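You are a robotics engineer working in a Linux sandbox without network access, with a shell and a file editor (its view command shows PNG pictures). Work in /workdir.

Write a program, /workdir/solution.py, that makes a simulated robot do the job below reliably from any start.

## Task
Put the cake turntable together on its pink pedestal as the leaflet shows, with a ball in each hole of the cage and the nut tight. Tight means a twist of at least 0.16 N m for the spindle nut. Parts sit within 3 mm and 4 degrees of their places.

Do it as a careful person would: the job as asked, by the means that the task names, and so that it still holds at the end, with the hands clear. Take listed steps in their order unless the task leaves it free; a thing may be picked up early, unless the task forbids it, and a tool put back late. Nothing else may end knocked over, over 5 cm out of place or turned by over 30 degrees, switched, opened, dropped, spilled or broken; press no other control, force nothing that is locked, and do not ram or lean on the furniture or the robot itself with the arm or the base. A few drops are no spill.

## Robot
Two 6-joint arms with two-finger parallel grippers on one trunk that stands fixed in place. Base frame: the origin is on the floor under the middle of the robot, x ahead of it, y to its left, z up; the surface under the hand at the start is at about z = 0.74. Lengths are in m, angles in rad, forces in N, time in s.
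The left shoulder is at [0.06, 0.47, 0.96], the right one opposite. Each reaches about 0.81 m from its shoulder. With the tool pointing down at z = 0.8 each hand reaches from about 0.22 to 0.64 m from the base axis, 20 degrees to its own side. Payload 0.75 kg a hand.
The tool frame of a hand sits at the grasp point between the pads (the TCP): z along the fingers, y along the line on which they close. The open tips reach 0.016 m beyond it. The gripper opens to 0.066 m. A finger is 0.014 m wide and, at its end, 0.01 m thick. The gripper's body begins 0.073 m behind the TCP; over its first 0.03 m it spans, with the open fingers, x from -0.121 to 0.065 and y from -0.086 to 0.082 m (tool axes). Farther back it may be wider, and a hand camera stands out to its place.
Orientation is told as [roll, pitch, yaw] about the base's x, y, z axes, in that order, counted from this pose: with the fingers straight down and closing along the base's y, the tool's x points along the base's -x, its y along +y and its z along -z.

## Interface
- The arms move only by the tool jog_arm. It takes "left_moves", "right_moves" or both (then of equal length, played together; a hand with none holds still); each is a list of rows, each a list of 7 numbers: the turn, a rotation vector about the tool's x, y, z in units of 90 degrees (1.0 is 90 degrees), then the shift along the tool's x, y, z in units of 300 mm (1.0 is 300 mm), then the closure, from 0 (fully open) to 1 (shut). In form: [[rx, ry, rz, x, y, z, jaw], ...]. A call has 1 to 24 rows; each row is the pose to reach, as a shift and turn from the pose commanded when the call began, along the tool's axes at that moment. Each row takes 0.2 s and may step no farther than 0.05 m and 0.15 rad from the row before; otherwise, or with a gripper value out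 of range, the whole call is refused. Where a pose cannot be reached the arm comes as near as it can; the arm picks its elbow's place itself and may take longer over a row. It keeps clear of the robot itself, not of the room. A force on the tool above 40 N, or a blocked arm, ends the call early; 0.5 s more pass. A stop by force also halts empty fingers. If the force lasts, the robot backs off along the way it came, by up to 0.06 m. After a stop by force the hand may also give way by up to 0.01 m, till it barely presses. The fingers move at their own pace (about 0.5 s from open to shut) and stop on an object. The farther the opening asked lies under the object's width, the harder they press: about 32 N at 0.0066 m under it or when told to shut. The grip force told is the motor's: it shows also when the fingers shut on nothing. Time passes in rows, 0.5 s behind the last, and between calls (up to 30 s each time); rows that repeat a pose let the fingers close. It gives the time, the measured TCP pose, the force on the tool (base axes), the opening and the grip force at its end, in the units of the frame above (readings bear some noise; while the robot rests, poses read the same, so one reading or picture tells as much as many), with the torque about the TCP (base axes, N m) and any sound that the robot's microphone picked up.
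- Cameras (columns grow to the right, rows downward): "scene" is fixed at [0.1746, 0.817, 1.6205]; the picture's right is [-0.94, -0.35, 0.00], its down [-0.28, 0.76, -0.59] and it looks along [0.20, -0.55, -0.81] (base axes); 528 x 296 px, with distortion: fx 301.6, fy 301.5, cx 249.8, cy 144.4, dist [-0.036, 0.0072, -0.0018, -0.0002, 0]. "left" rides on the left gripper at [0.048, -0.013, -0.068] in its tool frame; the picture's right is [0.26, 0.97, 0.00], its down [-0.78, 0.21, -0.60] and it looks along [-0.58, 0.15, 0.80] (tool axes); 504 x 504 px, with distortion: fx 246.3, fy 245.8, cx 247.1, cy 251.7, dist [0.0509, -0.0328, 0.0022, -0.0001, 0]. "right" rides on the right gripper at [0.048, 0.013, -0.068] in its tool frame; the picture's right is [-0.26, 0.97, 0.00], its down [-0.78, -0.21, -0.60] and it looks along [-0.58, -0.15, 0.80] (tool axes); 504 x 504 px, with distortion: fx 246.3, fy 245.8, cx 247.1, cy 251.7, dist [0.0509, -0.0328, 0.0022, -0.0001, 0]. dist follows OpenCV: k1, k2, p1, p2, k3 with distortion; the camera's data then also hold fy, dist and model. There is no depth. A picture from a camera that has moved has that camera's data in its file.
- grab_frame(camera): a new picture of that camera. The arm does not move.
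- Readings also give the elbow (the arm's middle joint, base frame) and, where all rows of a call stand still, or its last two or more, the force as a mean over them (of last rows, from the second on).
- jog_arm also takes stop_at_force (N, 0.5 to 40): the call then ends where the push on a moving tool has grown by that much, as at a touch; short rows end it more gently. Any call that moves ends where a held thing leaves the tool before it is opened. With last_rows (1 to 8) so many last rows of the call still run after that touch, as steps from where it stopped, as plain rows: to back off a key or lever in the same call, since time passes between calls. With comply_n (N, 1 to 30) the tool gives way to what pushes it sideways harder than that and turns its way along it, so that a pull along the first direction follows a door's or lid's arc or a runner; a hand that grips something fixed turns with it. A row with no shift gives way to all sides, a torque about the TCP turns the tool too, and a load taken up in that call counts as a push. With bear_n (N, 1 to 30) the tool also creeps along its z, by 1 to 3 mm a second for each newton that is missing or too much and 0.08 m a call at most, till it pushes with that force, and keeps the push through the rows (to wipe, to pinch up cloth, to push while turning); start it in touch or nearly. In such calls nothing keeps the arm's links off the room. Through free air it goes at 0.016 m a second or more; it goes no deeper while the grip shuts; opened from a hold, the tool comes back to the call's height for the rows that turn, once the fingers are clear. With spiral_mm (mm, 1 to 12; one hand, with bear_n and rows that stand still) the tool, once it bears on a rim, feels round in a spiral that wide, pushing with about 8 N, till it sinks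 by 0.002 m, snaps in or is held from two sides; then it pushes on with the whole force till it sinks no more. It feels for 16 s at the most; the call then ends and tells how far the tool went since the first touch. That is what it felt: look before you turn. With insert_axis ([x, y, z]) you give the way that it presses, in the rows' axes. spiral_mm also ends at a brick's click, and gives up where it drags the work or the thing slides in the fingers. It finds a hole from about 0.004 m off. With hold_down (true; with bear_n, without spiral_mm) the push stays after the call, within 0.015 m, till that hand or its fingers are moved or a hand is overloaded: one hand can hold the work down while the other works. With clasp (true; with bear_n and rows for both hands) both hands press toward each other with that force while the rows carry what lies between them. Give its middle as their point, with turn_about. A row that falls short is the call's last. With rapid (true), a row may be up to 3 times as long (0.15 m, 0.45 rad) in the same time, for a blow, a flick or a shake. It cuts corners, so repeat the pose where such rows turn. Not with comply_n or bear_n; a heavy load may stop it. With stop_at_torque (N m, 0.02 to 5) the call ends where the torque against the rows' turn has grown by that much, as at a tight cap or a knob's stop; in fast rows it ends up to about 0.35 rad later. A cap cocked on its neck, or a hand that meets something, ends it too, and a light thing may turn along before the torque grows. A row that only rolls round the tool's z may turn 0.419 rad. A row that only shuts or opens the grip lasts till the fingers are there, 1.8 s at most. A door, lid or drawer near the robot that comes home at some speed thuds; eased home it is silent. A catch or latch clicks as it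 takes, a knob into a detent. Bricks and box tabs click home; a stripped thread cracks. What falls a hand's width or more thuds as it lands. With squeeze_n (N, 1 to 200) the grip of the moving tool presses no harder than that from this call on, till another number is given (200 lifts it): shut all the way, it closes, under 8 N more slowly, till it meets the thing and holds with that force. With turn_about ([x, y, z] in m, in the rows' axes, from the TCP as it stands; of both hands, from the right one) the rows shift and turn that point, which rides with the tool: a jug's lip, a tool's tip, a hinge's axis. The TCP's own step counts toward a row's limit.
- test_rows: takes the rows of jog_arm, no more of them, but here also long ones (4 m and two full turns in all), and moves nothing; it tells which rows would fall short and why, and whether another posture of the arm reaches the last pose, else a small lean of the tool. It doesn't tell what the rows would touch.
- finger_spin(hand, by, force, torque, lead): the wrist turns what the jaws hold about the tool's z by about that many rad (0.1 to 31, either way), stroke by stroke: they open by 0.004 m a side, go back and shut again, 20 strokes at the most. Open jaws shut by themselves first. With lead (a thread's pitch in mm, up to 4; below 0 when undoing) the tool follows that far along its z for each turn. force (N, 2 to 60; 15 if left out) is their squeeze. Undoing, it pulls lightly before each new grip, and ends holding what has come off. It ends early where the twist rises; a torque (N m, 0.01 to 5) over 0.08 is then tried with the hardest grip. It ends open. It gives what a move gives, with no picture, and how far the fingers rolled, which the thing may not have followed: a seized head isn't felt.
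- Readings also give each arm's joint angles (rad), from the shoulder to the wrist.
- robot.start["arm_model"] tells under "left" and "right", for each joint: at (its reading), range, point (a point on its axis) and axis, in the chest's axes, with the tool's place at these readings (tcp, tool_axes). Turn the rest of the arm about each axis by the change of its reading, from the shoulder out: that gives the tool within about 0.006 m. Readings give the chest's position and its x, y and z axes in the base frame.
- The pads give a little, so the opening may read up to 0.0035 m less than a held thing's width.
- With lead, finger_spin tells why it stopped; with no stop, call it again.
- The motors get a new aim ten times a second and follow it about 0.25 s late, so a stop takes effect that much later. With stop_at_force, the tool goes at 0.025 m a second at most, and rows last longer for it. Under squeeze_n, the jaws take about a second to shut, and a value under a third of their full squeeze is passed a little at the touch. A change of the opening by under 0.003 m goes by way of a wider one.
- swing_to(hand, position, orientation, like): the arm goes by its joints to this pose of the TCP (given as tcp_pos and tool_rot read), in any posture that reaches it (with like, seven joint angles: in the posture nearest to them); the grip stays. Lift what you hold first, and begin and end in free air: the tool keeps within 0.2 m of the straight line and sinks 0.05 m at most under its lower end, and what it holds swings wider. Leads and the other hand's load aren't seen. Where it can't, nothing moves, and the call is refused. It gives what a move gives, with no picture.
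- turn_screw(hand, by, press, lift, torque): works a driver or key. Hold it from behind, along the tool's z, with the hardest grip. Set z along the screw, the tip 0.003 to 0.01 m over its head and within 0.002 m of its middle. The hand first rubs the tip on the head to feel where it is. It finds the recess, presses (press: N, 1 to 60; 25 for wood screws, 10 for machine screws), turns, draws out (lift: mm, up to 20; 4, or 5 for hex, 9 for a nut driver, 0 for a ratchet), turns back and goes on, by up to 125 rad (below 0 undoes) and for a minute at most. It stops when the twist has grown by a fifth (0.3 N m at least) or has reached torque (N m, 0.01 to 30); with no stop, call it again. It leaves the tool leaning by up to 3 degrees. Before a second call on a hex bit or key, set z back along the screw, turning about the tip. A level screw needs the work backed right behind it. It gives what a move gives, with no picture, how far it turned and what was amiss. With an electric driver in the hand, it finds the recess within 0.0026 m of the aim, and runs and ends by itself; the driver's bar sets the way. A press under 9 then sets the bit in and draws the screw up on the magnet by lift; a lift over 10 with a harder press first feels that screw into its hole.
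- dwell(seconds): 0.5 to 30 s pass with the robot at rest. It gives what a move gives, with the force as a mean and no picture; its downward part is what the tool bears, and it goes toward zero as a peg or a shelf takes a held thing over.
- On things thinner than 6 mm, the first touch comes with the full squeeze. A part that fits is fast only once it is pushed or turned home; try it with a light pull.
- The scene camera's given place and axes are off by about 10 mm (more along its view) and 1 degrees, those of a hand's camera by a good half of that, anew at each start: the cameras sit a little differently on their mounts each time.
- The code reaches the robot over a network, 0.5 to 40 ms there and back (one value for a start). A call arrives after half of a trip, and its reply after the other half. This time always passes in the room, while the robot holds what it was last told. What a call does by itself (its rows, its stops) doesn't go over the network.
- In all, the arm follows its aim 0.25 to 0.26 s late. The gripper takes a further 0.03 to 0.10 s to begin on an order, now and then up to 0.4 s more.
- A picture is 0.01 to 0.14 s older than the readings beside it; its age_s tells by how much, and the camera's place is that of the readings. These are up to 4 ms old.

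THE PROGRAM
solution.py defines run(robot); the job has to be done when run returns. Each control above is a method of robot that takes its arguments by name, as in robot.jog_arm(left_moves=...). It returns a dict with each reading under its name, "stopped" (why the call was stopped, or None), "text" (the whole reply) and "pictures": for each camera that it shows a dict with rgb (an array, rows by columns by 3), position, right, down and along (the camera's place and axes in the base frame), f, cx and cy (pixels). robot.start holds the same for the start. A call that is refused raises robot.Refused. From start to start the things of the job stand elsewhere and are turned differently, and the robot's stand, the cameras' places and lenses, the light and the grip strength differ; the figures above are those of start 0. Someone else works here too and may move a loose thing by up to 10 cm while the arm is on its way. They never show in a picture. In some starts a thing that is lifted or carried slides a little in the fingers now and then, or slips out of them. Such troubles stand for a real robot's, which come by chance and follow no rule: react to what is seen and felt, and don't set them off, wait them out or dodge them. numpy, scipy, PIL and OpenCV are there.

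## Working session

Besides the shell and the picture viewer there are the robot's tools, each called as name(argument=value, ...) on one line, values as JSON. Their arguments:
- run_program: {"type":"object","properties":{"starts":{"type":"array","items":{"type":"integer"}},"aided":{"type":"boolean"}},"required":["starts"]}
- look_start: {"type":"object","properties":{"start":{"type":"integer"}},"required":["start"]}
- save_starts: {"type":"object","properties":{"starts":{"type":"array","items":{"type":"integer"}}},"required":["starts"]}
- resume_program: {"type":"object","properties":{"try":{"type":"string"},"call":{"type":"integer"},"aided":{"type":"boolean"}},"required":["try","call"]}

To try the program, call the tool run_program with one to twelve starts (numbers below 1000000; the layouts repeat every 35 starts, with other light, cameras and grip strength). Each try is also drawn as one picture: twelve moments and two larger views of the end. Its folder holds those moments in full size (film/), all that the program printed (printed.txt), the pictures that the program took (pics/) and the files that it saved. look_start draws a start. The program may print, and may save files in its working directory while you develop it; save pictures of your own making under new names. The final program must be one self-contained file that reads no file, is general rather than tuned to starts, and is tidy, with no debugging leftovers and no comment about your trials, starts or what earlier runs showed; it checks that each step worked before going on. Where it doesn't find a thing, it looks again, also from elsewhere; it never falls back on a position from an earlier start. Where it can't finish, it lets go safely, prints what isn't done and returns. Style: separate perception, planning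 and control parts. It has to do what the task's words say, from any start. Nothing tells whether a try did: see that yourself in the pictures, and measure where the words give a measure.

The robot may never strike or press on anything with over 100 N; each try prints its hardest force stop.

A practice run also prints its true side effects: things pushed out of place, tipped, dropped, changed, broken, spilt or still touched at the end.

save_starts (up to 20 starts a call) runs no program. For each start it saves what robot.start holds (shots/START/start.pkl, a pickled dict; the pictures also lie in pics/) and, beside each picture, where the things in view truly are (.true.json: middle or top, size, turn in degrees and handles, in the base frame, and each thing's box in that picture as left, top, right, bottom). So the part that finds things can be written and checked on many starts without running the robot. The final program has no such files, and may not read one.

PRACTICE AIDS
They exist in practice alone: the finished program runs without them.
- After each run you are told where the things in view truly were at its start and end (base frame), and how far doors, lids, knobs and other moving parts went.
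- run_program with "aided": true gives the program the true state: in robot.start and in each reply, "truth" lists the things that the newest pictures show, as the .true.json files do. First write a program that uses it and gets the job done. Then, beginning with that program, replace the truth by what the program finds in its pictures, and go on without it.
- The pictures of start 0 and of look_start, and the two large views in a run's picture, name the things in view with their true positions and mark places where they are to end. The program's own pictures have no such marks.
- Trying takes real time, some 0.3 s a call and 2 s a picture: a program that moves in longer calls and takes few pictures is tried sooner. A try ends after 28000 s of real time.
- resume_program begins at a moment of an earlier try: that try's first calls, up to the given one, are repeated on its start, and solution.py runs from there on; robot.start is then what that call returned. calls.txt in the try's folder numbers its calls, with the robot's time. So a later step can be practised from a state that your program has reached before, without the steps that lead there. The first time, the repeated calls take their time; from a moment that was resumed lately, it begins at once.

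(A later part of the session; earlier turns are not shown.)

```bash
cd /workdir; awk '$1>=625 && $1<=690' runs/035_start220/dev.txt | cut -c1-190 | grep -v "roll\|nudge"
```

```text
625   fit turntable [432.6, 123.7, 740.1] moved [-0.5, 0.6, -0.3] tilt [0.7, -10.4] 0.914 96
625   fit nut [433.5, 123.7, 836.3] moved [0.9, 1.0, -1.3] tilt [-4.6, 0.6] 0.643 18
625 cpu 1.812
625 STEP 14 the platter
627   l move [496.8, 468.5, 978.9] lean 0.00 miss [-0.9, 0.8, -0.8] w 44.2 
628   fit platter [496.2, 469.5, 768.2] moved [-0.7, 1.0, -1.8] tilt [8.6, -3.1] 0.828 53
631   l move [388.7, 547.6, 863.4] lean 1.22 miss [-0.5, 1.0, -3.0] w 65.9 
632   l move [388.7, 547.6, 843.4] lean 1.22 miss [-0.0, 1.6, -2.6] w 65.9 
633   l move [388.7, 547.6, 833.4] lean 1.22 miss [-0.9, 0.6, -0.8] w 65.9 
634   fit platter's side [496.1, 469.5, 767.8] moved [-0.0, -0.0, -0.3] tilt [-5.1, 1.3] 0.868 249
635   l move [400.5, 538.5, 827.1] lean 1.22 miss [-0.7, -0.5, 0.0] w 65.9 
636   l move [434.9, 512.3, 811.3] lean 1.22 miss [-0.6, 0.2, -0.8] w 65.9 
637   l jaw 0 w 17.8 32.5 
639   l move [432.2, 514.4, 856.2] lean 1.68 miss [-0.6, -1.2, -1.7] w 13.6 
640   held platter [4.1, -51.2, 67.2] [0.0, 982.6, 185.8] at [491.5, 471.3, 810.3] [63.5, -42.4]
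641   l move [433.4, 512.1, 912.2] lean 1.76 miss [-0.7, -0.9, -0.6] w 13.6 
642   l move [412.1, 195.5, 912.2] lean 1.76 miss [0.4, 0.4, -6.0] w 13.6 
643   held platter [4.8, -51.2, 67.0] [2.5, 982.8, 184.8] at [433.7, 123.9, 866.0] [17.2, -17.0]
643   fit turntable [433.4, 120.8, 740.4] moved [0.7, -1.9, 0.3] tilt [-2.7, -5.5] 0.828 24
644   l move [411.8, 192.7, 902.6] lean 1.76 miss [-0.4, 0.3, -4.4] w 13.6 
645   l move [411.8, 192.7, 896.6] lean 1.76 miss [-0.9, 0.2, -2.3] w 13.6 
646   held platter [4.8, -51.2, 67.0] [4.5, 982.8, 184.7] at [432.8, 120.1, 856.8] [0.5, 3.9]
646   fit turntable [434.4, 119.6, 740.3] moved [1.2, -0.7, -0.2] tilt [3.8, -4.9] 0.821 23
647   l move [413.4, 191.6, 888.5] lean 1.76 miss [0.4, 0.5, -0.6] w 13.6 
648   l move [413.4, 191.6, 880.5] lean 1.76 miss [-0.5, -0.1, -0.4] w 13.6 
649   l move [413.4, 191.6, 876.5] lean 1.76 miss [0.1, -0.2, 0.3] w 13.6 
650   held platter [4.9, -51.2, 67.0] [2.9, 982.9, 184.4] at [434.9, 118.7, 838.0] [-1.4, -2.1]
651   l move [413.3, 191.5, 868.5] lean 1.76 miss [-0.1, -0.0, 1.9] w 13.6 
652   l move [413.3, 191.5, 862.5] lean 1.76 miss [1.2, 1.5, 5.0] w 13.6 
653   l move [413.3, 191.5, 856.8] lean 1.76 miss [3.6, 4.0, 5.6] w 13.5 
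654   held platter [-0.9, -42.7, 71.4] [-2.4, 994.7, 103.0] at [433.7, 118.5, 834.5] [-35.3, 95.1]
654 !! Trouble: the platter does not go over the hub.
655   l move [413.3, 191.5, 896.8] lean 1.76 miss [-0.9, 0.2, -7.2] w 13.7 
656   l move [405.0, 188.5, 909.7] lean 1.67 miss [-0.4, 1.1, -7.4] w 13.7 
657   held platter [-0.1, -54.3, 64.9] [-12.3, 976.9, 213.5] at [432.1, 126.6, 851.6] [54.1, -129.6]
657   fit turntable [433.7, 117.8, 740.3] moved [-1.0, -1.3, -0.0] tilt [-3.2, -5.2] 0.833 25
658   l move [403.5, 186.1, 903.8] lean 1.79 miss [-0.0, 0.9, -6.4] w 13.6 
659   l move [403.5, 186.1, 897.8] lean 1.79 miss [-1.1, -0.3, -2.3] w 13.6 
660   held platter [-1.1, -51.1, 67.0] [-8.6, 982.8, 184.5] at [432.3, 115.8, 858.8] [-5.0, 21.9]
660   fit turntable [433.8, 116.3, 740.2] moved [0.4, -1.1, -0.1] tilt [-2.3, -11.0] 0.793 23
661   l move [404.3, 184.6, 888.3] lean 1.76 miss [-0.8, -1.0, -1.4] w 13.6 
662   l move [404.3, 184.6, 880.3] lean 1.76 miss [1.0, 1.1, 3.7] w 13.6 
663   l move [404.3, 184.6, 876.3] lean 1.76 miss [1.6, 2.5, 4.2] w 13.6 
664   l move [404.3, 184.6, 892.3] lean 1.76 miss [0.5, 0.6, -6.9] w 13.6 
665   l move [404.3, 184.6, 882.3] lean 1.76 miss [1.3, 0.8, 2.3] w 13.6 
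666   l move [404.3, 184.6, 876.3] lean 1.76 miss [2.4, 4.0, -1.7] w 13.5 
667   l move [404.3, 184.6, 892.3] lean 1.76 miss [-0.7, -1.4, -6.4] w 13.6 
668   l move [404.3, 184.6, 882.3] lean 1.76 miss [-0.0, -0.6, 1.9] w 13.6 
669   l move [404.3, 184.6, 876.3] lean 1.76 miss [1.0, 2.6, -0.3] w 13.5 
670   l move [404.3, 184.6, 892.3] lean 1.76 miss [-1.3, -2.1, -5.8] w 13.6 
671   l move [404.3, 184.6, 882.3] lean 1.76 miss [-0.4, -0.8, 0.9] w 13.6 
672   l move [404.3, 184.6, 876.3] lean 1.76 miss [1.8, 2.6, -1.1] w 13.5 
673   l move [404.3, 184.6, 892.3] lean 1.76 miss [-1.5, -3.3, -5.6] w 13.6 
674   l move [404.3, 184.6, 882.3] lean 1.76 miss [-0.4, -1.5, 1.1] w 13.6 
675   l move [404.3, 184.6, 876.3] lean 1.76 miss [0.8, 1.9, -1.4] w 13.5 
676   held platter [-1.8, -38.4, 72.4] [-7.8, 998.0, 62.7] at [435.2, 113.5, 850.3] [-45.8, 112.8]
677   l move [405.1, 184.2, 864.3] lean 1.63 miss [2.2, 0.9, 11.7] w 13.6 
678   l move [405.1, 184.2, 858.3] lean 1.63 miss [2.7, 1.2, 15.9] w 13.7 
679 !! Trouble: the left arm stopped short (stopped in row 4 (left hand): the force on the tool passed its limit at 40 N (the readings are from after the stop); the commanded pose is now the
680   l move [407.7, 186.7, 913.4] lean 1.69 miss [2.9, 7.5, -4.3] w 13.6 
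683   l move [432.2, 514.4, 856.2] lean 1.68 miss [-0.4, -1.1, -5.7] w 13.6 
685   l move [434.9, 512.3, 811.3] lean 1.22 miss [1.3, 3.8, 13.4] w 15.3 
686   l jaw 0.066 w 66.2 0.0 
687   l move [388.6, 547.6, 832.5] lean 1.22 miss [-0.2, -0.8, -0.4] w 66.2 
690   l move [496.2, 469.5, 977.2] lean 0.00 miss [1.0, 0.4, -0.8] w 66.2 
```

```bash
cd /workdir && wc -l src/*.py && ls runs | tail -20
```

```text
   149 src/a_geometry.py
   738 src/b_perception.py
   344 src/c_planning.py
   597 src/d_control.py
   162 src/e_job.py
  1990 total
031_start179
031_start189
031_start191
031_start192
031_start199
032_start179
033_start176
034_start176
035_start210
035_start211
035_start212
035_start213
035_start214
035_start215
035_start216
035_start217
035_start218
035_start219
035_start220
035_start221
```

```bash
cd /workdir && cat src/d_control.py
```

```text
# ======================================================================================================
# Control
# ======================================================================================================

class Arm:
    """Moves one arm to true poses in spite of its soft, sticking joints."""

    SAG = np.array([0, 0.0125, 0.007, 0.015, 0.007, 0])  # how far each joint hangs under its aim, per lever
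    PLAY = np.array([0.002, 0.013, 0.007, 0.003, 0.006, 0.003])  # how far each joint trails by friction
    ROLL_STIFFNESS = 7.5  # N m per rad
    CONTACT = 15  # N; a push from below that the joints' friction does not explain

    def __init__(self, robot, hand):
        self.robot, self.hand = robot, hand
        model = robot.start["arm_model"][hand]
        self.chain = Kinematics(np.add(robot.start["chest position"], model["point"][1]), model["axis"][0][2])
        self.jaw, self.trim, self.side, self.anchored = 0.0, np.zeros(6), np.zeros(6), False
        self.read(robot.start)
        self.goal = self.aim = self.joints
        self.camera = Camera(robot.start["pictures"][hand], self.chain, self.joints)

    def read(self, reply):
        self.reply = reply
        self.joints = np.delete(reply[self.hand + "_joint angles"], 2)
        self.width = reply[self.hand + "_width"]

    @property
    def tool(self):
        return self.chain.true_pose(self.joints)

    def aim_for(self, joints):
        return joints - self.SAG * self.chain.levers(joints) + self.PLAY * self.side - self.trim

    def anchor(self):
        """Rows count from the motors' aim, so this gives them an aim that is known outright."""
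        self.goal, self.side = self.joints, np.zeros(6)
        lifted = np.clip(self.joints + [0, -0.02, 0.02, 0, 0, 0], self.chain.LOW + 0.02, self.chain.HIGH - 0.02)
        aim = self.chain.forward(self.aim_for(lifted))
        angles = Rotation.from_matrix(aim[:3, :3] @ DOWN).as_euler("xyz")
        self.read(self.robot.swing_to(hand=self.hand, position=aim[:3, 3].tolist(), orientation=angles.tolist(),
                                      like=list(self.reply[self.hand + "_joint angles"])))
        self.goal, self.aim, self.anchored = self.joints, self.chain.inverse(aim), True

    def follow(self, path):
        """Runs through joint angles."""
        for first in range(0, len(path), 24):
            origin, rows = inv(self.chain.forward(self.aim)), []
            lead = self.aim - self.goal
            for joints in path[first:first + 24]:
                self.side = np.clip(self.side + (joints - self.goal) / 0.001, -1, 1)
                lead += np.clip(0.6 * (self.aim_for(joints) - joints - lead), -0.012, 0.012)
                self.goal, self.aim = joints, joints + lead
                step = untwist(origin @ self.chain.forward(self.aim))
                rows.append([*map(float, step[3:] / (np.pi / 2)), *map(float, step[:3] / 0.3), self.jaw])
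            self.jog(rows)

    def jog(self, rows):
        """Sends the rows. If the arm stops short, they count from where it stands from then on."""
        try:
            self.read(self.robot.jog_arm(**{self.hand + "_moves": rows}))
            reasons = [text for key, text in self.reply.items() if text and (key == "stopped" or "out of reach" in key)]
        except self.robot.Refused as refusal:
            reasons = [refusal]
        if reasons:
            self.goal, self.aim, self.anchored = self.joints, self.joints + self.aim - self.goal, False
            raise Trouble(f"the {self.hand} arm stopped short ({reasons[0]})")

    def line(self, first, last, pace):
        """Joint angles of the rows along a straight line; it starts and ends slowly."""
        tools = [self.chain.forward(self.chain.between(first, last, share)) for share in np.linspace(0, 1, 5)]
        ways = 4 * np.array([untwist(inv(before) @ after) for before, after in zip(tools, tools[1:])])
        turn = max(norm(ways[:, 3:], axis=1).max(), 0.8 * abs(last - first)[3:].sum())
        count = int(np.ceil(max(norm(ways[0, :3]) / pace, turn / min(0.095, 6 * pace)))) + 2
        steps = np.minimum(1, np.minimum(np.arange(1, count + 1) / 2, np.arange(count, 0, -1) ** 2 / 6))
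        return [self.chain.between(first, last, share) for share in np.cumsum(steps) / steps.sum()]

    def move(self, *tools, pace=0.03):
        """Goes through the poses along straight lines, at about this distance a row."""
        path = [self.goal]
        for tool in tools:
            joints = self.chain.joints_for(tool)
            if joints is None:
                raise Trouble(f"the {self.hand} hand does not reach there")
            path += self.line(path[-1], joints, pace)
        self.follow(path[1:])

    def learn(self):
        """Makes up from now on for what the joints fall short of; only for use in free air."""
        miss = self.joints - self.goal
        self.trim = self.trim + 0.65 * miss * (abs(miss) > 0.0007)

    def set_opening(self, width):
        self.jaw = float(np.clip(1 - width / OPEN, 0, 1))
        self.jog([[0, 0, 0, 0, 0, 0, self.jaw]] * 4)

    def close_on(self, shape):
        """Shuts the fingers; unless they stop at the part's width, opens them again and returns False."""
        self.set_opening(0)
        holds = -0.0045 < self.width - GRIPS[shape].width < 0.0008
        if not holds:
            self.set_opening(GRIPS[shape].opening)
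        return holds

    def roll(self, angle):
        """Turns the last joint alone to an angle."""
        turn = angle - self.goal[5]
        shares = np.linspace(0, 1, int(abs(turn) / 0.4) + 2)[1:]
        self.goal, self.aim = (joints + turn * np.eye(6)[5] for joints in (self.goal, self.aim))
        self.jog([[0, 0, float(self.chain.sign * turn * share / (np.pi / 2)), 0, 0, 0, self.jaw] for share in shares])

    def nudge(self, by):
        """Shifts the motors' aim and changes nothing else."""
        before = self.chain.forward(self.aim)
        aim = self.chain.inverse(shifted(before, by))
        self.goal, self.aim = self.goal + aim - self.aim, aim
        self.jog([[0, 0, 0, *map(float, by @ before[:3, :3] / 0.3), self.jaw]] * 2)

    @property
    def wind_up(self):
        """The twist with which the last joint strains toward smaller angles, its own friction included."""
        return self.ROLL_STIFFNESS * (self.joints[5] - self.aim[5])

    def look(self):
        return Picture(self.camera, self.robot.grab_frame(camera=self.hand)["pictures"][self.hand], self.width)

    def above(self, tool):
        """How far the hand stands above a pose."""
        return self.tool[2, 3] - tool[2, 3]

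    def lower(self, tool, heights, free=True):
        """Sinks in stages to these heights above the pose; False as soon as something holds it up.

        The joints keep their direction on the way down, so the hand runs far more truly than it can be
        shifted. In free air each stage makes up for the miss of the one before."""
        for height in heights:
            way = abs(self.above(tool) - height)
            self.move(shifted(tool, height * UP), pace=np.clip(way / 3, 0.002, 0.008))
            felt = self.reply[self.hand + "_wrist_force"][2] > self.CONTACT
            if self.above(tool) - height > (0.0015 if felt else 0.0075 if free else 0.0055):
                return False
            if free:
                self.learn()
        return True

    def settle(self, tool, heights, tolerance):
        """Sinks to the pose, and anew while the joints stick too far off it; False if something holds the hand up."""
        short = 0
        for attempt in range(6):
            if not self.lower(tool, heights):
                return False
            miss = self.tool[:3, 3] - tool[:3, 3] - heights[-1] * UP
            short += miss[2] > 0.0046
            if norm(miss / tolerance) < 1 + 0.15 * attempt or short == 2:
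                break
            self.move(shifted(tool, (heights[-1] + 0.016) * UP), pace=0.008)
            heights = [heights[-1] + 0.006, heights[-1]]
        return short < 2


@dataclass
class Load:
    """A part in a hand, and its pose in the tool's frame."""
    arm: Arm
    thing: Thing
    held: np.ndarray
    way: list  # the hand's way to the part and on into free air
    trail: list  # the poses through which it has been carried since

    def blocker(self):
        return Thing(self.thing.shape, self.arm.tool @ self.held)


class Hands:
    """Moves both hands about the room, looks with them, and takes and leaves parts."""

    STANDS = {"left": [(0.38, 0.6, 0.2, -0.1), (0.55, 0.52, 0, 0), (0.38, 0.35, -0.2, -0.15),
                       (0.53, 0.25, -0.3, 0.1), (0.38, 0.1, -0.5, -0.1)],
              "right": [(0.38, -0.28, 0, -0.15), (0.55, -0.28, 0, 0), (0.5, -0.1, 0.5, 0.2), (0.36, -0.06, 0.4, -0.1)]}

    def __init__(self, robot, room):
        self.left, self.right = self.arms = [Arm(robot, hand) for hand in ("left", "right")]
        self.room, self.load, self.last_seen, self.searches = room, None, {}, 0

    # ---- moving about

    def go(self, arm, tool):
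        points, pace, trail = [BODY, finger_points(arm.width)], 0.03, []
        if self.load and self.load.arm is arm:
            points.append(apply(self.load.held, surface_points(self.load.thing.shape)))
            pace, trail = PACES.get(self.load.thing.shape, pace), self.load.trail
        arm.trim = np.zeros(6)
        way = route(arm.chain, arm.tool, within_reach(arm.chain, tool), np.vstack(points), self.room.things)
        trail += [arm.tool, way[0]]
        arm.move(*way, pace=pace)
        trail += way[1:]

    def park(self, arm):
        rest = pose([0.32, -arm.chain.sign * 0.5, 0.97], attitude(0))
        if norm(arm.tool[:3, 3] - rest[:3, 3]) > 0.03:
            self.go(arm, rest)

    def travel(self, arm, tool):
        """Takes the hand and its load through free air to a pose, the other hand out of the way."""
        other = self.right if arm is self.left else self.left
        if other.chain.sign * (tool[1, 3] - other.tool[1, 3]) < 0.36:
            self.park(other)
        self.go(arm, tool)

    def rise(self, arm, height):
        arm.trim = np.zeros(6)
        arm.move(within_reach(arm.chain, shifted(arm.chain.true_pose(arm.goal), height * UP)), pace=0.012)

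    # ---- looking

    def view(self, arm, tool):
        self.travel(arm, tool)
        return arm.look()

    def sweep(self, arm, turn=0.0):
        """Pictures of the arm's half of the table, from well above everything on it."""
        return [self.view(arm, pose([x, y, 0.98], attitude(heading + turn, lean)))
                for x, y, heading, lean in self.STANDS[arm.hand]]

    def nearest_arm(self, spot):
        return min(self.arms, key=lambda arm: norm(arm.chain.shoulder - spot))

    def look_round(self, spot, turns=(-1.2, 0, 1.2), arm=None):
        """Pictures of a spot from above and from several sides."""
        arm = arm or self.nearest_arm(spot)
        tools = [viewpoint(arm.chain, np.r_[spot[:2], 0.78], turn, 0.15 * abs(turn)) for turn in turns]
        return [self.view(arm, tool) for tool in tools if tool is not None and tool[2, 3] > 0.91 and tool[0, 3] < 0.58]

    def locate(self, shape):
        """A loose part of this kind.

        If none is known it is sought where one was last seen, then everywhere, and at last under the platter."""
        room, spot = self.room, self.last_seen.pop(shape, None)
        if spot is not None:
            room.find(shape, self.look_round(spot), (spot, 0.16), fallen=True)
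        if not room.loose(shape):
            self.searches += 1
            turn = (0.0, -0.6, 0.6)[self.searches % 3]
            room.find(shape, self.sweep(self.left, turn) + self.sweep(self.right, turn), fallen=True)
        if not room.loose(shape) and self.searches == 2 and room.loose(PLATTER):
            spot = self.set_platter_aside()
            room.find(shape, self.look_round(spot), (spot, 0.16), fallen=True)
        if not room.loose(shape):
            raise Trouble(f"no {shape.name} can be found")
        self.searches = 0
        return min(room.loose(shape), key=lambda thing: norm(thing.spot - room.on_axis(0)))

    def miss(self, thing):
        """Notes that a thing is not where it should be, so that it will be sought."""
        if thing.shape is not PEDESTAL:
            self.room.things = self.room.besides(thing)
            self.room.false_spots.append(thing.spot)
        self.last_seen[thing.shape] = thing.spot
        raise Trouble(f"the {thing.shape.name} is not where it was")

    def check_stack(self, picture):
        if not self.room.refit_stack(picture, [self.load.blocker()] if self.load else []):
            self.miss(self.room.built_in(PEDESTAL))

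    def check_load(self):
        """Looks how the part sits in the fingers now, and returns the picture."""
        picture = self.load.arm.look()
        held = fit_held(self.load.thing.shape, self.load.held, picture)
        self.load.held = self.load.held if held is None else held
        return picture

    # ---- taking and leaving parts

    def reach_round(self, arm, thing, tool):
        """Brings the open fingers down round a thing, measuring it on the way; returns the corrected grasp."""
        grip = GRIPS[thing.shape]
        arm.jaw = 1 - grip.opening / OPEN
        clear = thing.shape.height - grip.height + 0.015
        self.travel(arm, shifted(tool, (clear + 0.03) * UP))
        crowded = clearance(apply(tool, finger_points(grip.opening)), self.room.besides(thing)) < 0.004
        for heights, tolerance in (([clear], 0.01), ([clear / 3, 0.003, 0] if crowded else [clear / 3, 0], 0.0022)):
            before = thing.place
            if not self.room.refit(thing, arm.look()):
                self.miss(thing)
            tool = thing.place @ inv(before) @ tool if thing.lying else shifted(tool, thing.spot - before[:3, 3])
            if not arm.settle(tool, heights, tolerance):
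                if thing.shape not in (BALL, NUT) or arm.above(tool) > 0.0068:
                    raise Trouble(f"the fingers met something beside the {thing.shape.name}")
                arm.trim = np.zeros(6)  # resting on a tray's rim, the fingers still reach far enough down these
                arm.move(shifted(tool, max(0, arm.above(tool) - 0.003) * UP), pace=0.003)
        return tool

    def take(self, arm, thing, tool):
        tool = self.reach_round(arm, thing, tool)
        if not arm.close_on(thing.shape):
            self.miss(thing)
        held = inv(arm.tool) @ thing.place
        held = thing.shape.turned_over(held) if held[2, 2] > 0 else held
        self.room.things.remove(thing)
        over = within_reach(arm.chain, shifted(tool, 0.04 * UP))
        self.load = Load(arm, thing, shifted(held, [0, -held[1, 3], 0]), [over, tool, over], [])
        arm.move(over, pace=0.012)

    def slide_pedestal(self, spot):
        """Draws the bare pedestal over the table by its spindle."""
        arm, pedestal = self.left, self.room.built_in(PEDESTAL)
        _, tool = best_grasp(arm.chain, PEDESTAL, pedestal.spot, self.room.besides(pedestal))
        if tool is None:
            raise Trouble("the hand cannot take the pedestal by its spindle")
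        tool = self.reach_round(arm, pedestal, tool)
        if not arm.close_on(PEDESTAL):
            self.miss(pedestal)
        start = arm.tool
        arm.move(shifted(tool, (spot - pedestal.spot) * [1, 1, 0]), pace=0.003)
        arm.move(arm.tool, pace=0.003)
        self.room.move_stack(pedestal.spot + (arm.tool - start)[:3, 3] * [1, 1, 0])
        arm.set_opening(GRIPS[PEDESTAL].opening)
        self.rise(arm, 0.08)
        self.check_stack(arm.look())

    def let_go(self, place, opening, fitted):
        arm, thing = self.load.arm, self.load.thing
        self.load, thing.place, thing.fitted = None, place, fitted
        self.room.things.append(thing)
        arm.set_opening(opening)

    def leave(self, spot, fitted):
        """Lets the load go where it stands, and draws the hand up."""
        arm = self.load.arm
        self.let_go(pose(spot), GRIPS[self.load.thing.shape].opening, fitted)
        self.rise(arm, 0.045)

    def put_back(self):
        """Returns the load to where it was taken, by the way that it came."""
        arm, thing, (away, *way) = self.load.arm, self.load.thing, self.load.way
        arm.move(*self.load.trail[::-1], way[-1], pace=0.02)
        self.load.trail = []
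        arm.move(*way[-2::-1], pace=0.005)
        self.let_go(thing.place, GRIPS[thing.shape].opening if thing.shape in GRIPS else OPEN, False)
        arm.move(away, pace=0.008)

    def fetch(self, shape, spot, arms=None, leans=LEANS):
        """Gets a part into the hand that can best bring it to the spot, by way of a relay if need be."""
        if self.load and self.load.thing.shape is not shape:
            self.put_back()
        for _ in range(3):
            if self.load:
                return self.load.arm
            thing = self.locate(shape)
            cost, tool, arm = min(((*best_transfer(arm.chain, thing, spot, self.room.things, leans), arm)
                                   for arm in arms or self.arms), key=lambda plan: plan[0])
            relay = self.plan_relay(thing, spot, leans) if cost > 0.6 else None
            if relay and relay[0] < cost:
                self.take(relay[1], thing, relay[2])
                self.set_down(relay[3])
            elif np.isfinite(cost):
                if shape is DISC:
                    self.preview(arm, inv(tool) @ thing.place, spot)
                self.take(arm, thing, tool)
            elif any(norm(platter.spot - thing.spot) < 0.15 for platter in self.room.loose(PLATTER)):
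                self.set_platter_aside()
        if not self.load:
            raise Trouble(f"no hand can bring the {shape.name}")
        return self.load.arm

    def preview(self, arm, held, spot):
        """Measures the turntable from the very posture in which a wide load will later hide it."""
        _, tool = best_placing(arm.chain, held, spot, GRIPS[DISC], self.room.things)
        if tool is not None:
            self.check_stack(self.view(arm, shifted(tool, 0.06 * UP)))

    def plan_relay(self, thing, spot, leans):
        """The cost, the arm, its grasp and the spot for first setting a part down within easier reach."""
        others, taker, options = self.room.besides(thing), self.nearest_arm(spot), []
        giver = min(self.arms, key=lambda arm: best_grasp(arm.chain, thing.shape, thing.spot, others)[0])
        for middle in relay_spots(thing, giver.chain, taker.chain, self.room.things):
            first, tool = best_transfer(giver.chain, thing, middle, self.room.things)
            second, _ = best_transfer(taker.chain, Thing(thing.shape, pose(middle)), spot, others, leans)
            options.append((0.5 + 0.3 * first + second, giver, tool, middle))
        return min(options, key=lambda option: option[0], default=None)

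    def placing(self, spot, rotation=None):
        """The tool's pose that stands the load on the spot, turned as little as may be from a given one."""
        chain, shape, held = self.load.arm.chain, self.load.thing.shape, self.load.held
        if rotation is None:
            cost, tool = (best_grasp(chain, BALL, spot, self.room.things) if shape is BALL else
                          best_placing(chain, held, spot, GRIPS[shape], self.room.things))
            if not np.isfinite(cost):
                raise Trouble(f"the {self.load.arm.hand} hand cannot stand the {shape.name} there")
            rotation = tool[:3, :3]
        if shape in (BALL, NUT):
            middle = shape.height / 2 * UP
            return pose(spot + middle - rotation @ apply(held, middle), rotation)
        turned = rotation @ held[:3, :3]
        return pose(spot, rot_z(np.arctan2(turned[1, 0], turned[0, 0]))) @ inv(held)

    def set_down(self, spot):
        arm, tool = self.load.arm, self.placing(spot)
        self.travel(arm, shifted(tool, 0.035 * UP))
        self.check_load()
        tool = self.placing(spot, tool[:3, :3])
        arm.lower(tool, [0.012, 0.004])
        arm.lower(tool, [-0.001], free=False)
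        self.leave(spot, False)

    def drop_in(self, index):
        """Lets the held ball go in the mouth of a pocket; the fingertips stay above the cage."""
        arm, room = self.load.arm, self.room
        tool = self.placing(room.pocket(index) + 0.0062 * UP)
        picture = self.view_with_load(shifted(tool, 0.04 * UP))
        if not room.inspect_cage(picture, [self.load.blocker()]):
            self.check_stack(picture)
        if room.filled[index]:
            raise Trouble("the pocket holds a ball already")
        tool = self.placing(room.pocket(index) + 0.0062 * UP, tool[:3, :3])
        room.filled[index] = True
        if not arm.settle(tool, [0.015, 0.005, 0], 0.0025):
            raise Trouble("something is in the pocket already")
        self.leave(room.pocket(index), True)

    def view_with_load(self, tool):
        self.travel(self.load.arm, tool)
        return self.check_load()

    def thread_on(self, rest, entry, rotation=None):
        """Lowers the load over the spindle to its seat; entry is the height at which the fit gets close."""
        arm, room, name = self.load.arm, self.room, self.load.thing.shape.name
        tool = self.placing(room.on_axis(rest), rotation)
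        self.check_stack(self.view_with_load(shifted(tool, (THREAD_TOP - rest + 0.03) * UP)))
        tool = self.placing(room.on_axis(rest), tool[:3, :3])
        arm.lower(tool, [THREAD_TOP - rest + 0.012])
        for nudge in (0 * UP, 0 * UP, *0.001 * compass(4), *0.002 * compass(4, 0.8)):
            self.check_stack(self.check_load())
            tool = self.placing(room.on_axis(rest) + nudge, tool[:3, :3])
            depths = [*np.arange(entry - rest - 0.005, 0.002, -0.006), -0.0015]
            if arm.settle(tool, [THREAD_TOP - rest + 0.005, entry - rest + 0.002], np.array([0.001, 0.001, 0.003])):
                arm.lower(tool, depths, free=False)
                if arm.above(tool) < min(0.01, 0.55 * (entry - rest)):
                    return
            arm.move(shifted(tool, (THREAD_TOP - rest + 0.014) * UP), pace=0.008)
        raise Trouble(f"the {name} does not go on the spindle")

    # ---- the nut

    def catch_thread(self):
        """Gives the held nut its first turn and lets it go; if it is seen off the thread, turns it back instead."""
        arm, room, astray = self.load.arm, self.room, False
        try:
            self.stroke(arm)
            self.check_stack(self.check_load())
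            off = self.load.blocker().spot - room.on_axis(NUT_START - PITCH)
            astray = max(norm(off[:2]), off[2]) > 0.0028
        finally:
            if not astray:
                self.leave(room.on_axis(NUT_START - PITCH), True)
        if astray:
            arm.roll(STROKE + 0.1)
            raise Trouble("the nut has not caught the thread")

    def screw_down(self, nut):
        """Turns the nut stroke by stroke till it stands the twist."""
        arm, room, opening = self.left, self.room, GRIPS[NUT].opening
        rotation = nut_attitude(arm.chain, nut.spot, -STROKE)
        arm.jaw = 1 - opening / OPEN
        self.check_stack(self.view(arm, shifted(grasp_pose(NUT, nut.spot, rotation), 0.025 * UP)))
        arm.settle(grasp_pose(NUT, nut.spot, rotation), [0.014, 0.006, 0.002], 0.002)
        for _ in range(12):
            self.check_stack(arm.look())
            self.wind_back(arm, grasp_pose(NUT, nut.spot, rotation))
            if not arm.close_on(NUT):
                raise Trouble("the fingers did not close on the nut")
            tight = self.stroke(arm)
            arm.set_opening(opening)
            nut.place[2, 3] = max(room.on_axis(NUT_SEAT)[2], nut.spot[2] - PITCH * STROKE / np.pi)
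            if tight:
                return self.rise(arm, 0.035)
        raise Trouble("the nut does not get tight")

    @staticmethod
    def wind_back(arm, tool):
        """Rolls the open hand back and centres it on the nut; rolling shakes the joints loose, so they follow."""
        for attempt in range(5):
            arm.nudge(np.clip(0.8 * (tool[:3, 3] - arm.tool[:3, 3]), -0.004, 0.004))
            if attempt:
                arm.roll(0)
            arm.roll(STROKE)
            if norm((tool[:3, 3] - arm.tool[:3, 3]) / [0.001, 0.001, 0.0025]) < 1 + 0.2 * attempt:
                break

    @staticmethod
    def stroke(arm):
        """Turns the held nut in steps that shrink as it resists, pressing the pedestal down; True once it is tight."""
        arm.nudge(-0.005 * UP)
        firm = 0
        while arm.goal[5] > 0.01 - STROKE and arm.wind_up < TIGHT and firm < 4:
            arm.roll(max(-STROKE, arm.goal[5] - min(0.27, (TIGHT + 0.05 - arm.wind_up) / 1.2)))
            firm += arm.wind_up > FIRM
        tight = arm.wind_up >= TIGHT or firm == 4
        arm.roll(arm.joints[5])
        arm.nudge(0.004 * UP)
        return tight

    # ---- the platter

    def plan_pinch(self, to_stand=False):
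        """Looks at the loose platter; returns it, and the side, bearing, dip and depth of the best pinch."""
        arm, room, platter = self.left, self.room, self.locate(PLATTER)
        if not room.refit(platter, self.view(arm, viewpoint(arm.chain, platter.spot + 0.039 * UP)), 0.004):
            self.miss(platter)
        gap = SKIRT if to_stand else SKIRT + platter.spot[2] - floor_at(platter.spot, room.things)
        return platter, *best_rim_grasp(arm.chain, platter.spot, room.on_axis(HUB_TOP), gap, room.besides(platter))

    def take_platter(self, platter, bearing, dip, depth):
        """Pinches the rim from the side and lifts the platter."""
        arm, room = self.left, self.room
        others, hub = room.besides(platter), room.on_axis(HUB_TOP)
        back, *_ = rim_way(platter.spot, bearing, dip, depth, others)
        arm.jaw = 0.0
        self.travel(arm, shifted(back, 0.03 * UP))
        arm.lower(back, [0.01, 0])
        found = fit(PLATTER_SIDE, platter.place, [arm.look()], [0.003, 0.003, 0.003, 0.02, 0.02, 1e-4], WIDE)
        if found.share < 0.35:
            self.miss(platter)
        spot = apply(found.place, rot_z(bearing) @ RIM) - rot_z(bearing) @ RIM
        back, tool, *lift = way = rim_way(spot, bearing, dip, depth, others)
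        arm.move(tool @ pose([0, 0, -depth - 0.004]), pace=0.006)
        arm.learn()
        arm.move(tool, pace=0.006)
        arm.set_opening(0)
        if arm.width < 0.008:
            arm.set_opening(OPEN)
            arm.move(back, pace=0.008)
            raise Trouble("the fingers did not close on the platter")
        room.things, self.load = others, Load(arm, platter, hanging(depth), way, [])
        arm.move(*lift, pace=0.006)
        self.check_load()
        arm.move(platter_hold(self.load.held, np.r_[spot[:2], hub[2]], -0.04, bearing, others), pace=0.012)

    def set_platter_aside(self):
        """Stands the platter somewhere else, and returns the spot that it has covered."""
        arm, (platter, side, bearing, dip, depth) = self.left, self.plan_pinch(to_stand=True)
        spot, way = parking(arm.chain, platter.spot, side, dip, depth, self.room.besides(platter))
        self.take_platter(platter, bearing, dip, depth)
        self.travel(arm, way[-1])
        self.load = Load(arm, Thing(PLATTER, pose(spot)), self.load.held, way, [])
        self.put_back()
        return platter.spot

    def lay_platter(self):
        """Lowers the platter's socket over the disc's hub, lets go and draws the hand out sideways."""
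        arm, room, depth = self.left, self.room, HUB_TOP - PLATTER_SEAT
        side = -np.sign(arm.joints[3])
        cost, bearing = best_platter_placing(arm.chain, self.load.held, room.on_axis(HUB_TOP), side, room.things)
        if not np.isfinite(cost):
            raise Trouble("there is no room to lay the platter on")

        def hold(engaged):
            return platter_hold(self.load.held, room.on_axis(HUB_TOP), engaged, bearing, room.things)

        self.check_stack(self.view_with_load(hold(-0.04)))
        arm.lower(hold(-0.024), [0.006, 0])
        self.check_stack(self.check_load())
        if not arm.settle(hold(-0.004), [0.012, 0.004, 0], np.array([0.0015, 0.0015, 0.004])):
            raise Trouble("the platter met something over the hub")
        self.check_load()
        for engaged in (0.004, 0.01, depth):
            arm.move(hold(engaged), pace=0.003)
        self.check_load()
        if norm(self.load.blocker().spot - room.on_axis(PLATTER_SEAT)) > 0.012:
            raise Trouble("the platter does not go over the hub")
        level, out = platter_release(self.load.held, room.on_axis(HUB_TOP), bearing)
        arm.move(level, pace=0.004)
        if arm.above(level) > 0.008 or arm.width > 0.017:
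            raise Trouble("the platter is not down on the disc")
        self.let_go(pose(room.on_axis(PLATTER_SEAT)), 0.038, True)
        arm.move(out, pace=0.008)
        self.rise(arm, 0.06)

    # ---- after a trouble

    def recover(self, regrasp=False):
        """Gets both hands into free air, and notes a part that has left the fingers."""
        load = self.load
        if load and load.arm.width < 0.006:
            self.last_seen[load.thing.shape], self.load = load.blocker().spot, None
        for arm in self.arms:
            if arm.jaw == 1 and not self.load:
                arm.set_opening(GRIPS[NUT].opening)
            if arm.tool[2, 3] < 0.9:
                self.rise(arm, 0.04)
            if not arm.anchored or abs(arm.joints - arm.goal).max() > 0.035:
                arm.anchor()
        if self.load and (regrasp or PEDESTAL in self.last_seen):
            self.put_back()
        if PEDESTAL in self.last_seen:
            self.room.find_stack(self.look_round(self.last_seen.pop(PEDESTAL)))
```

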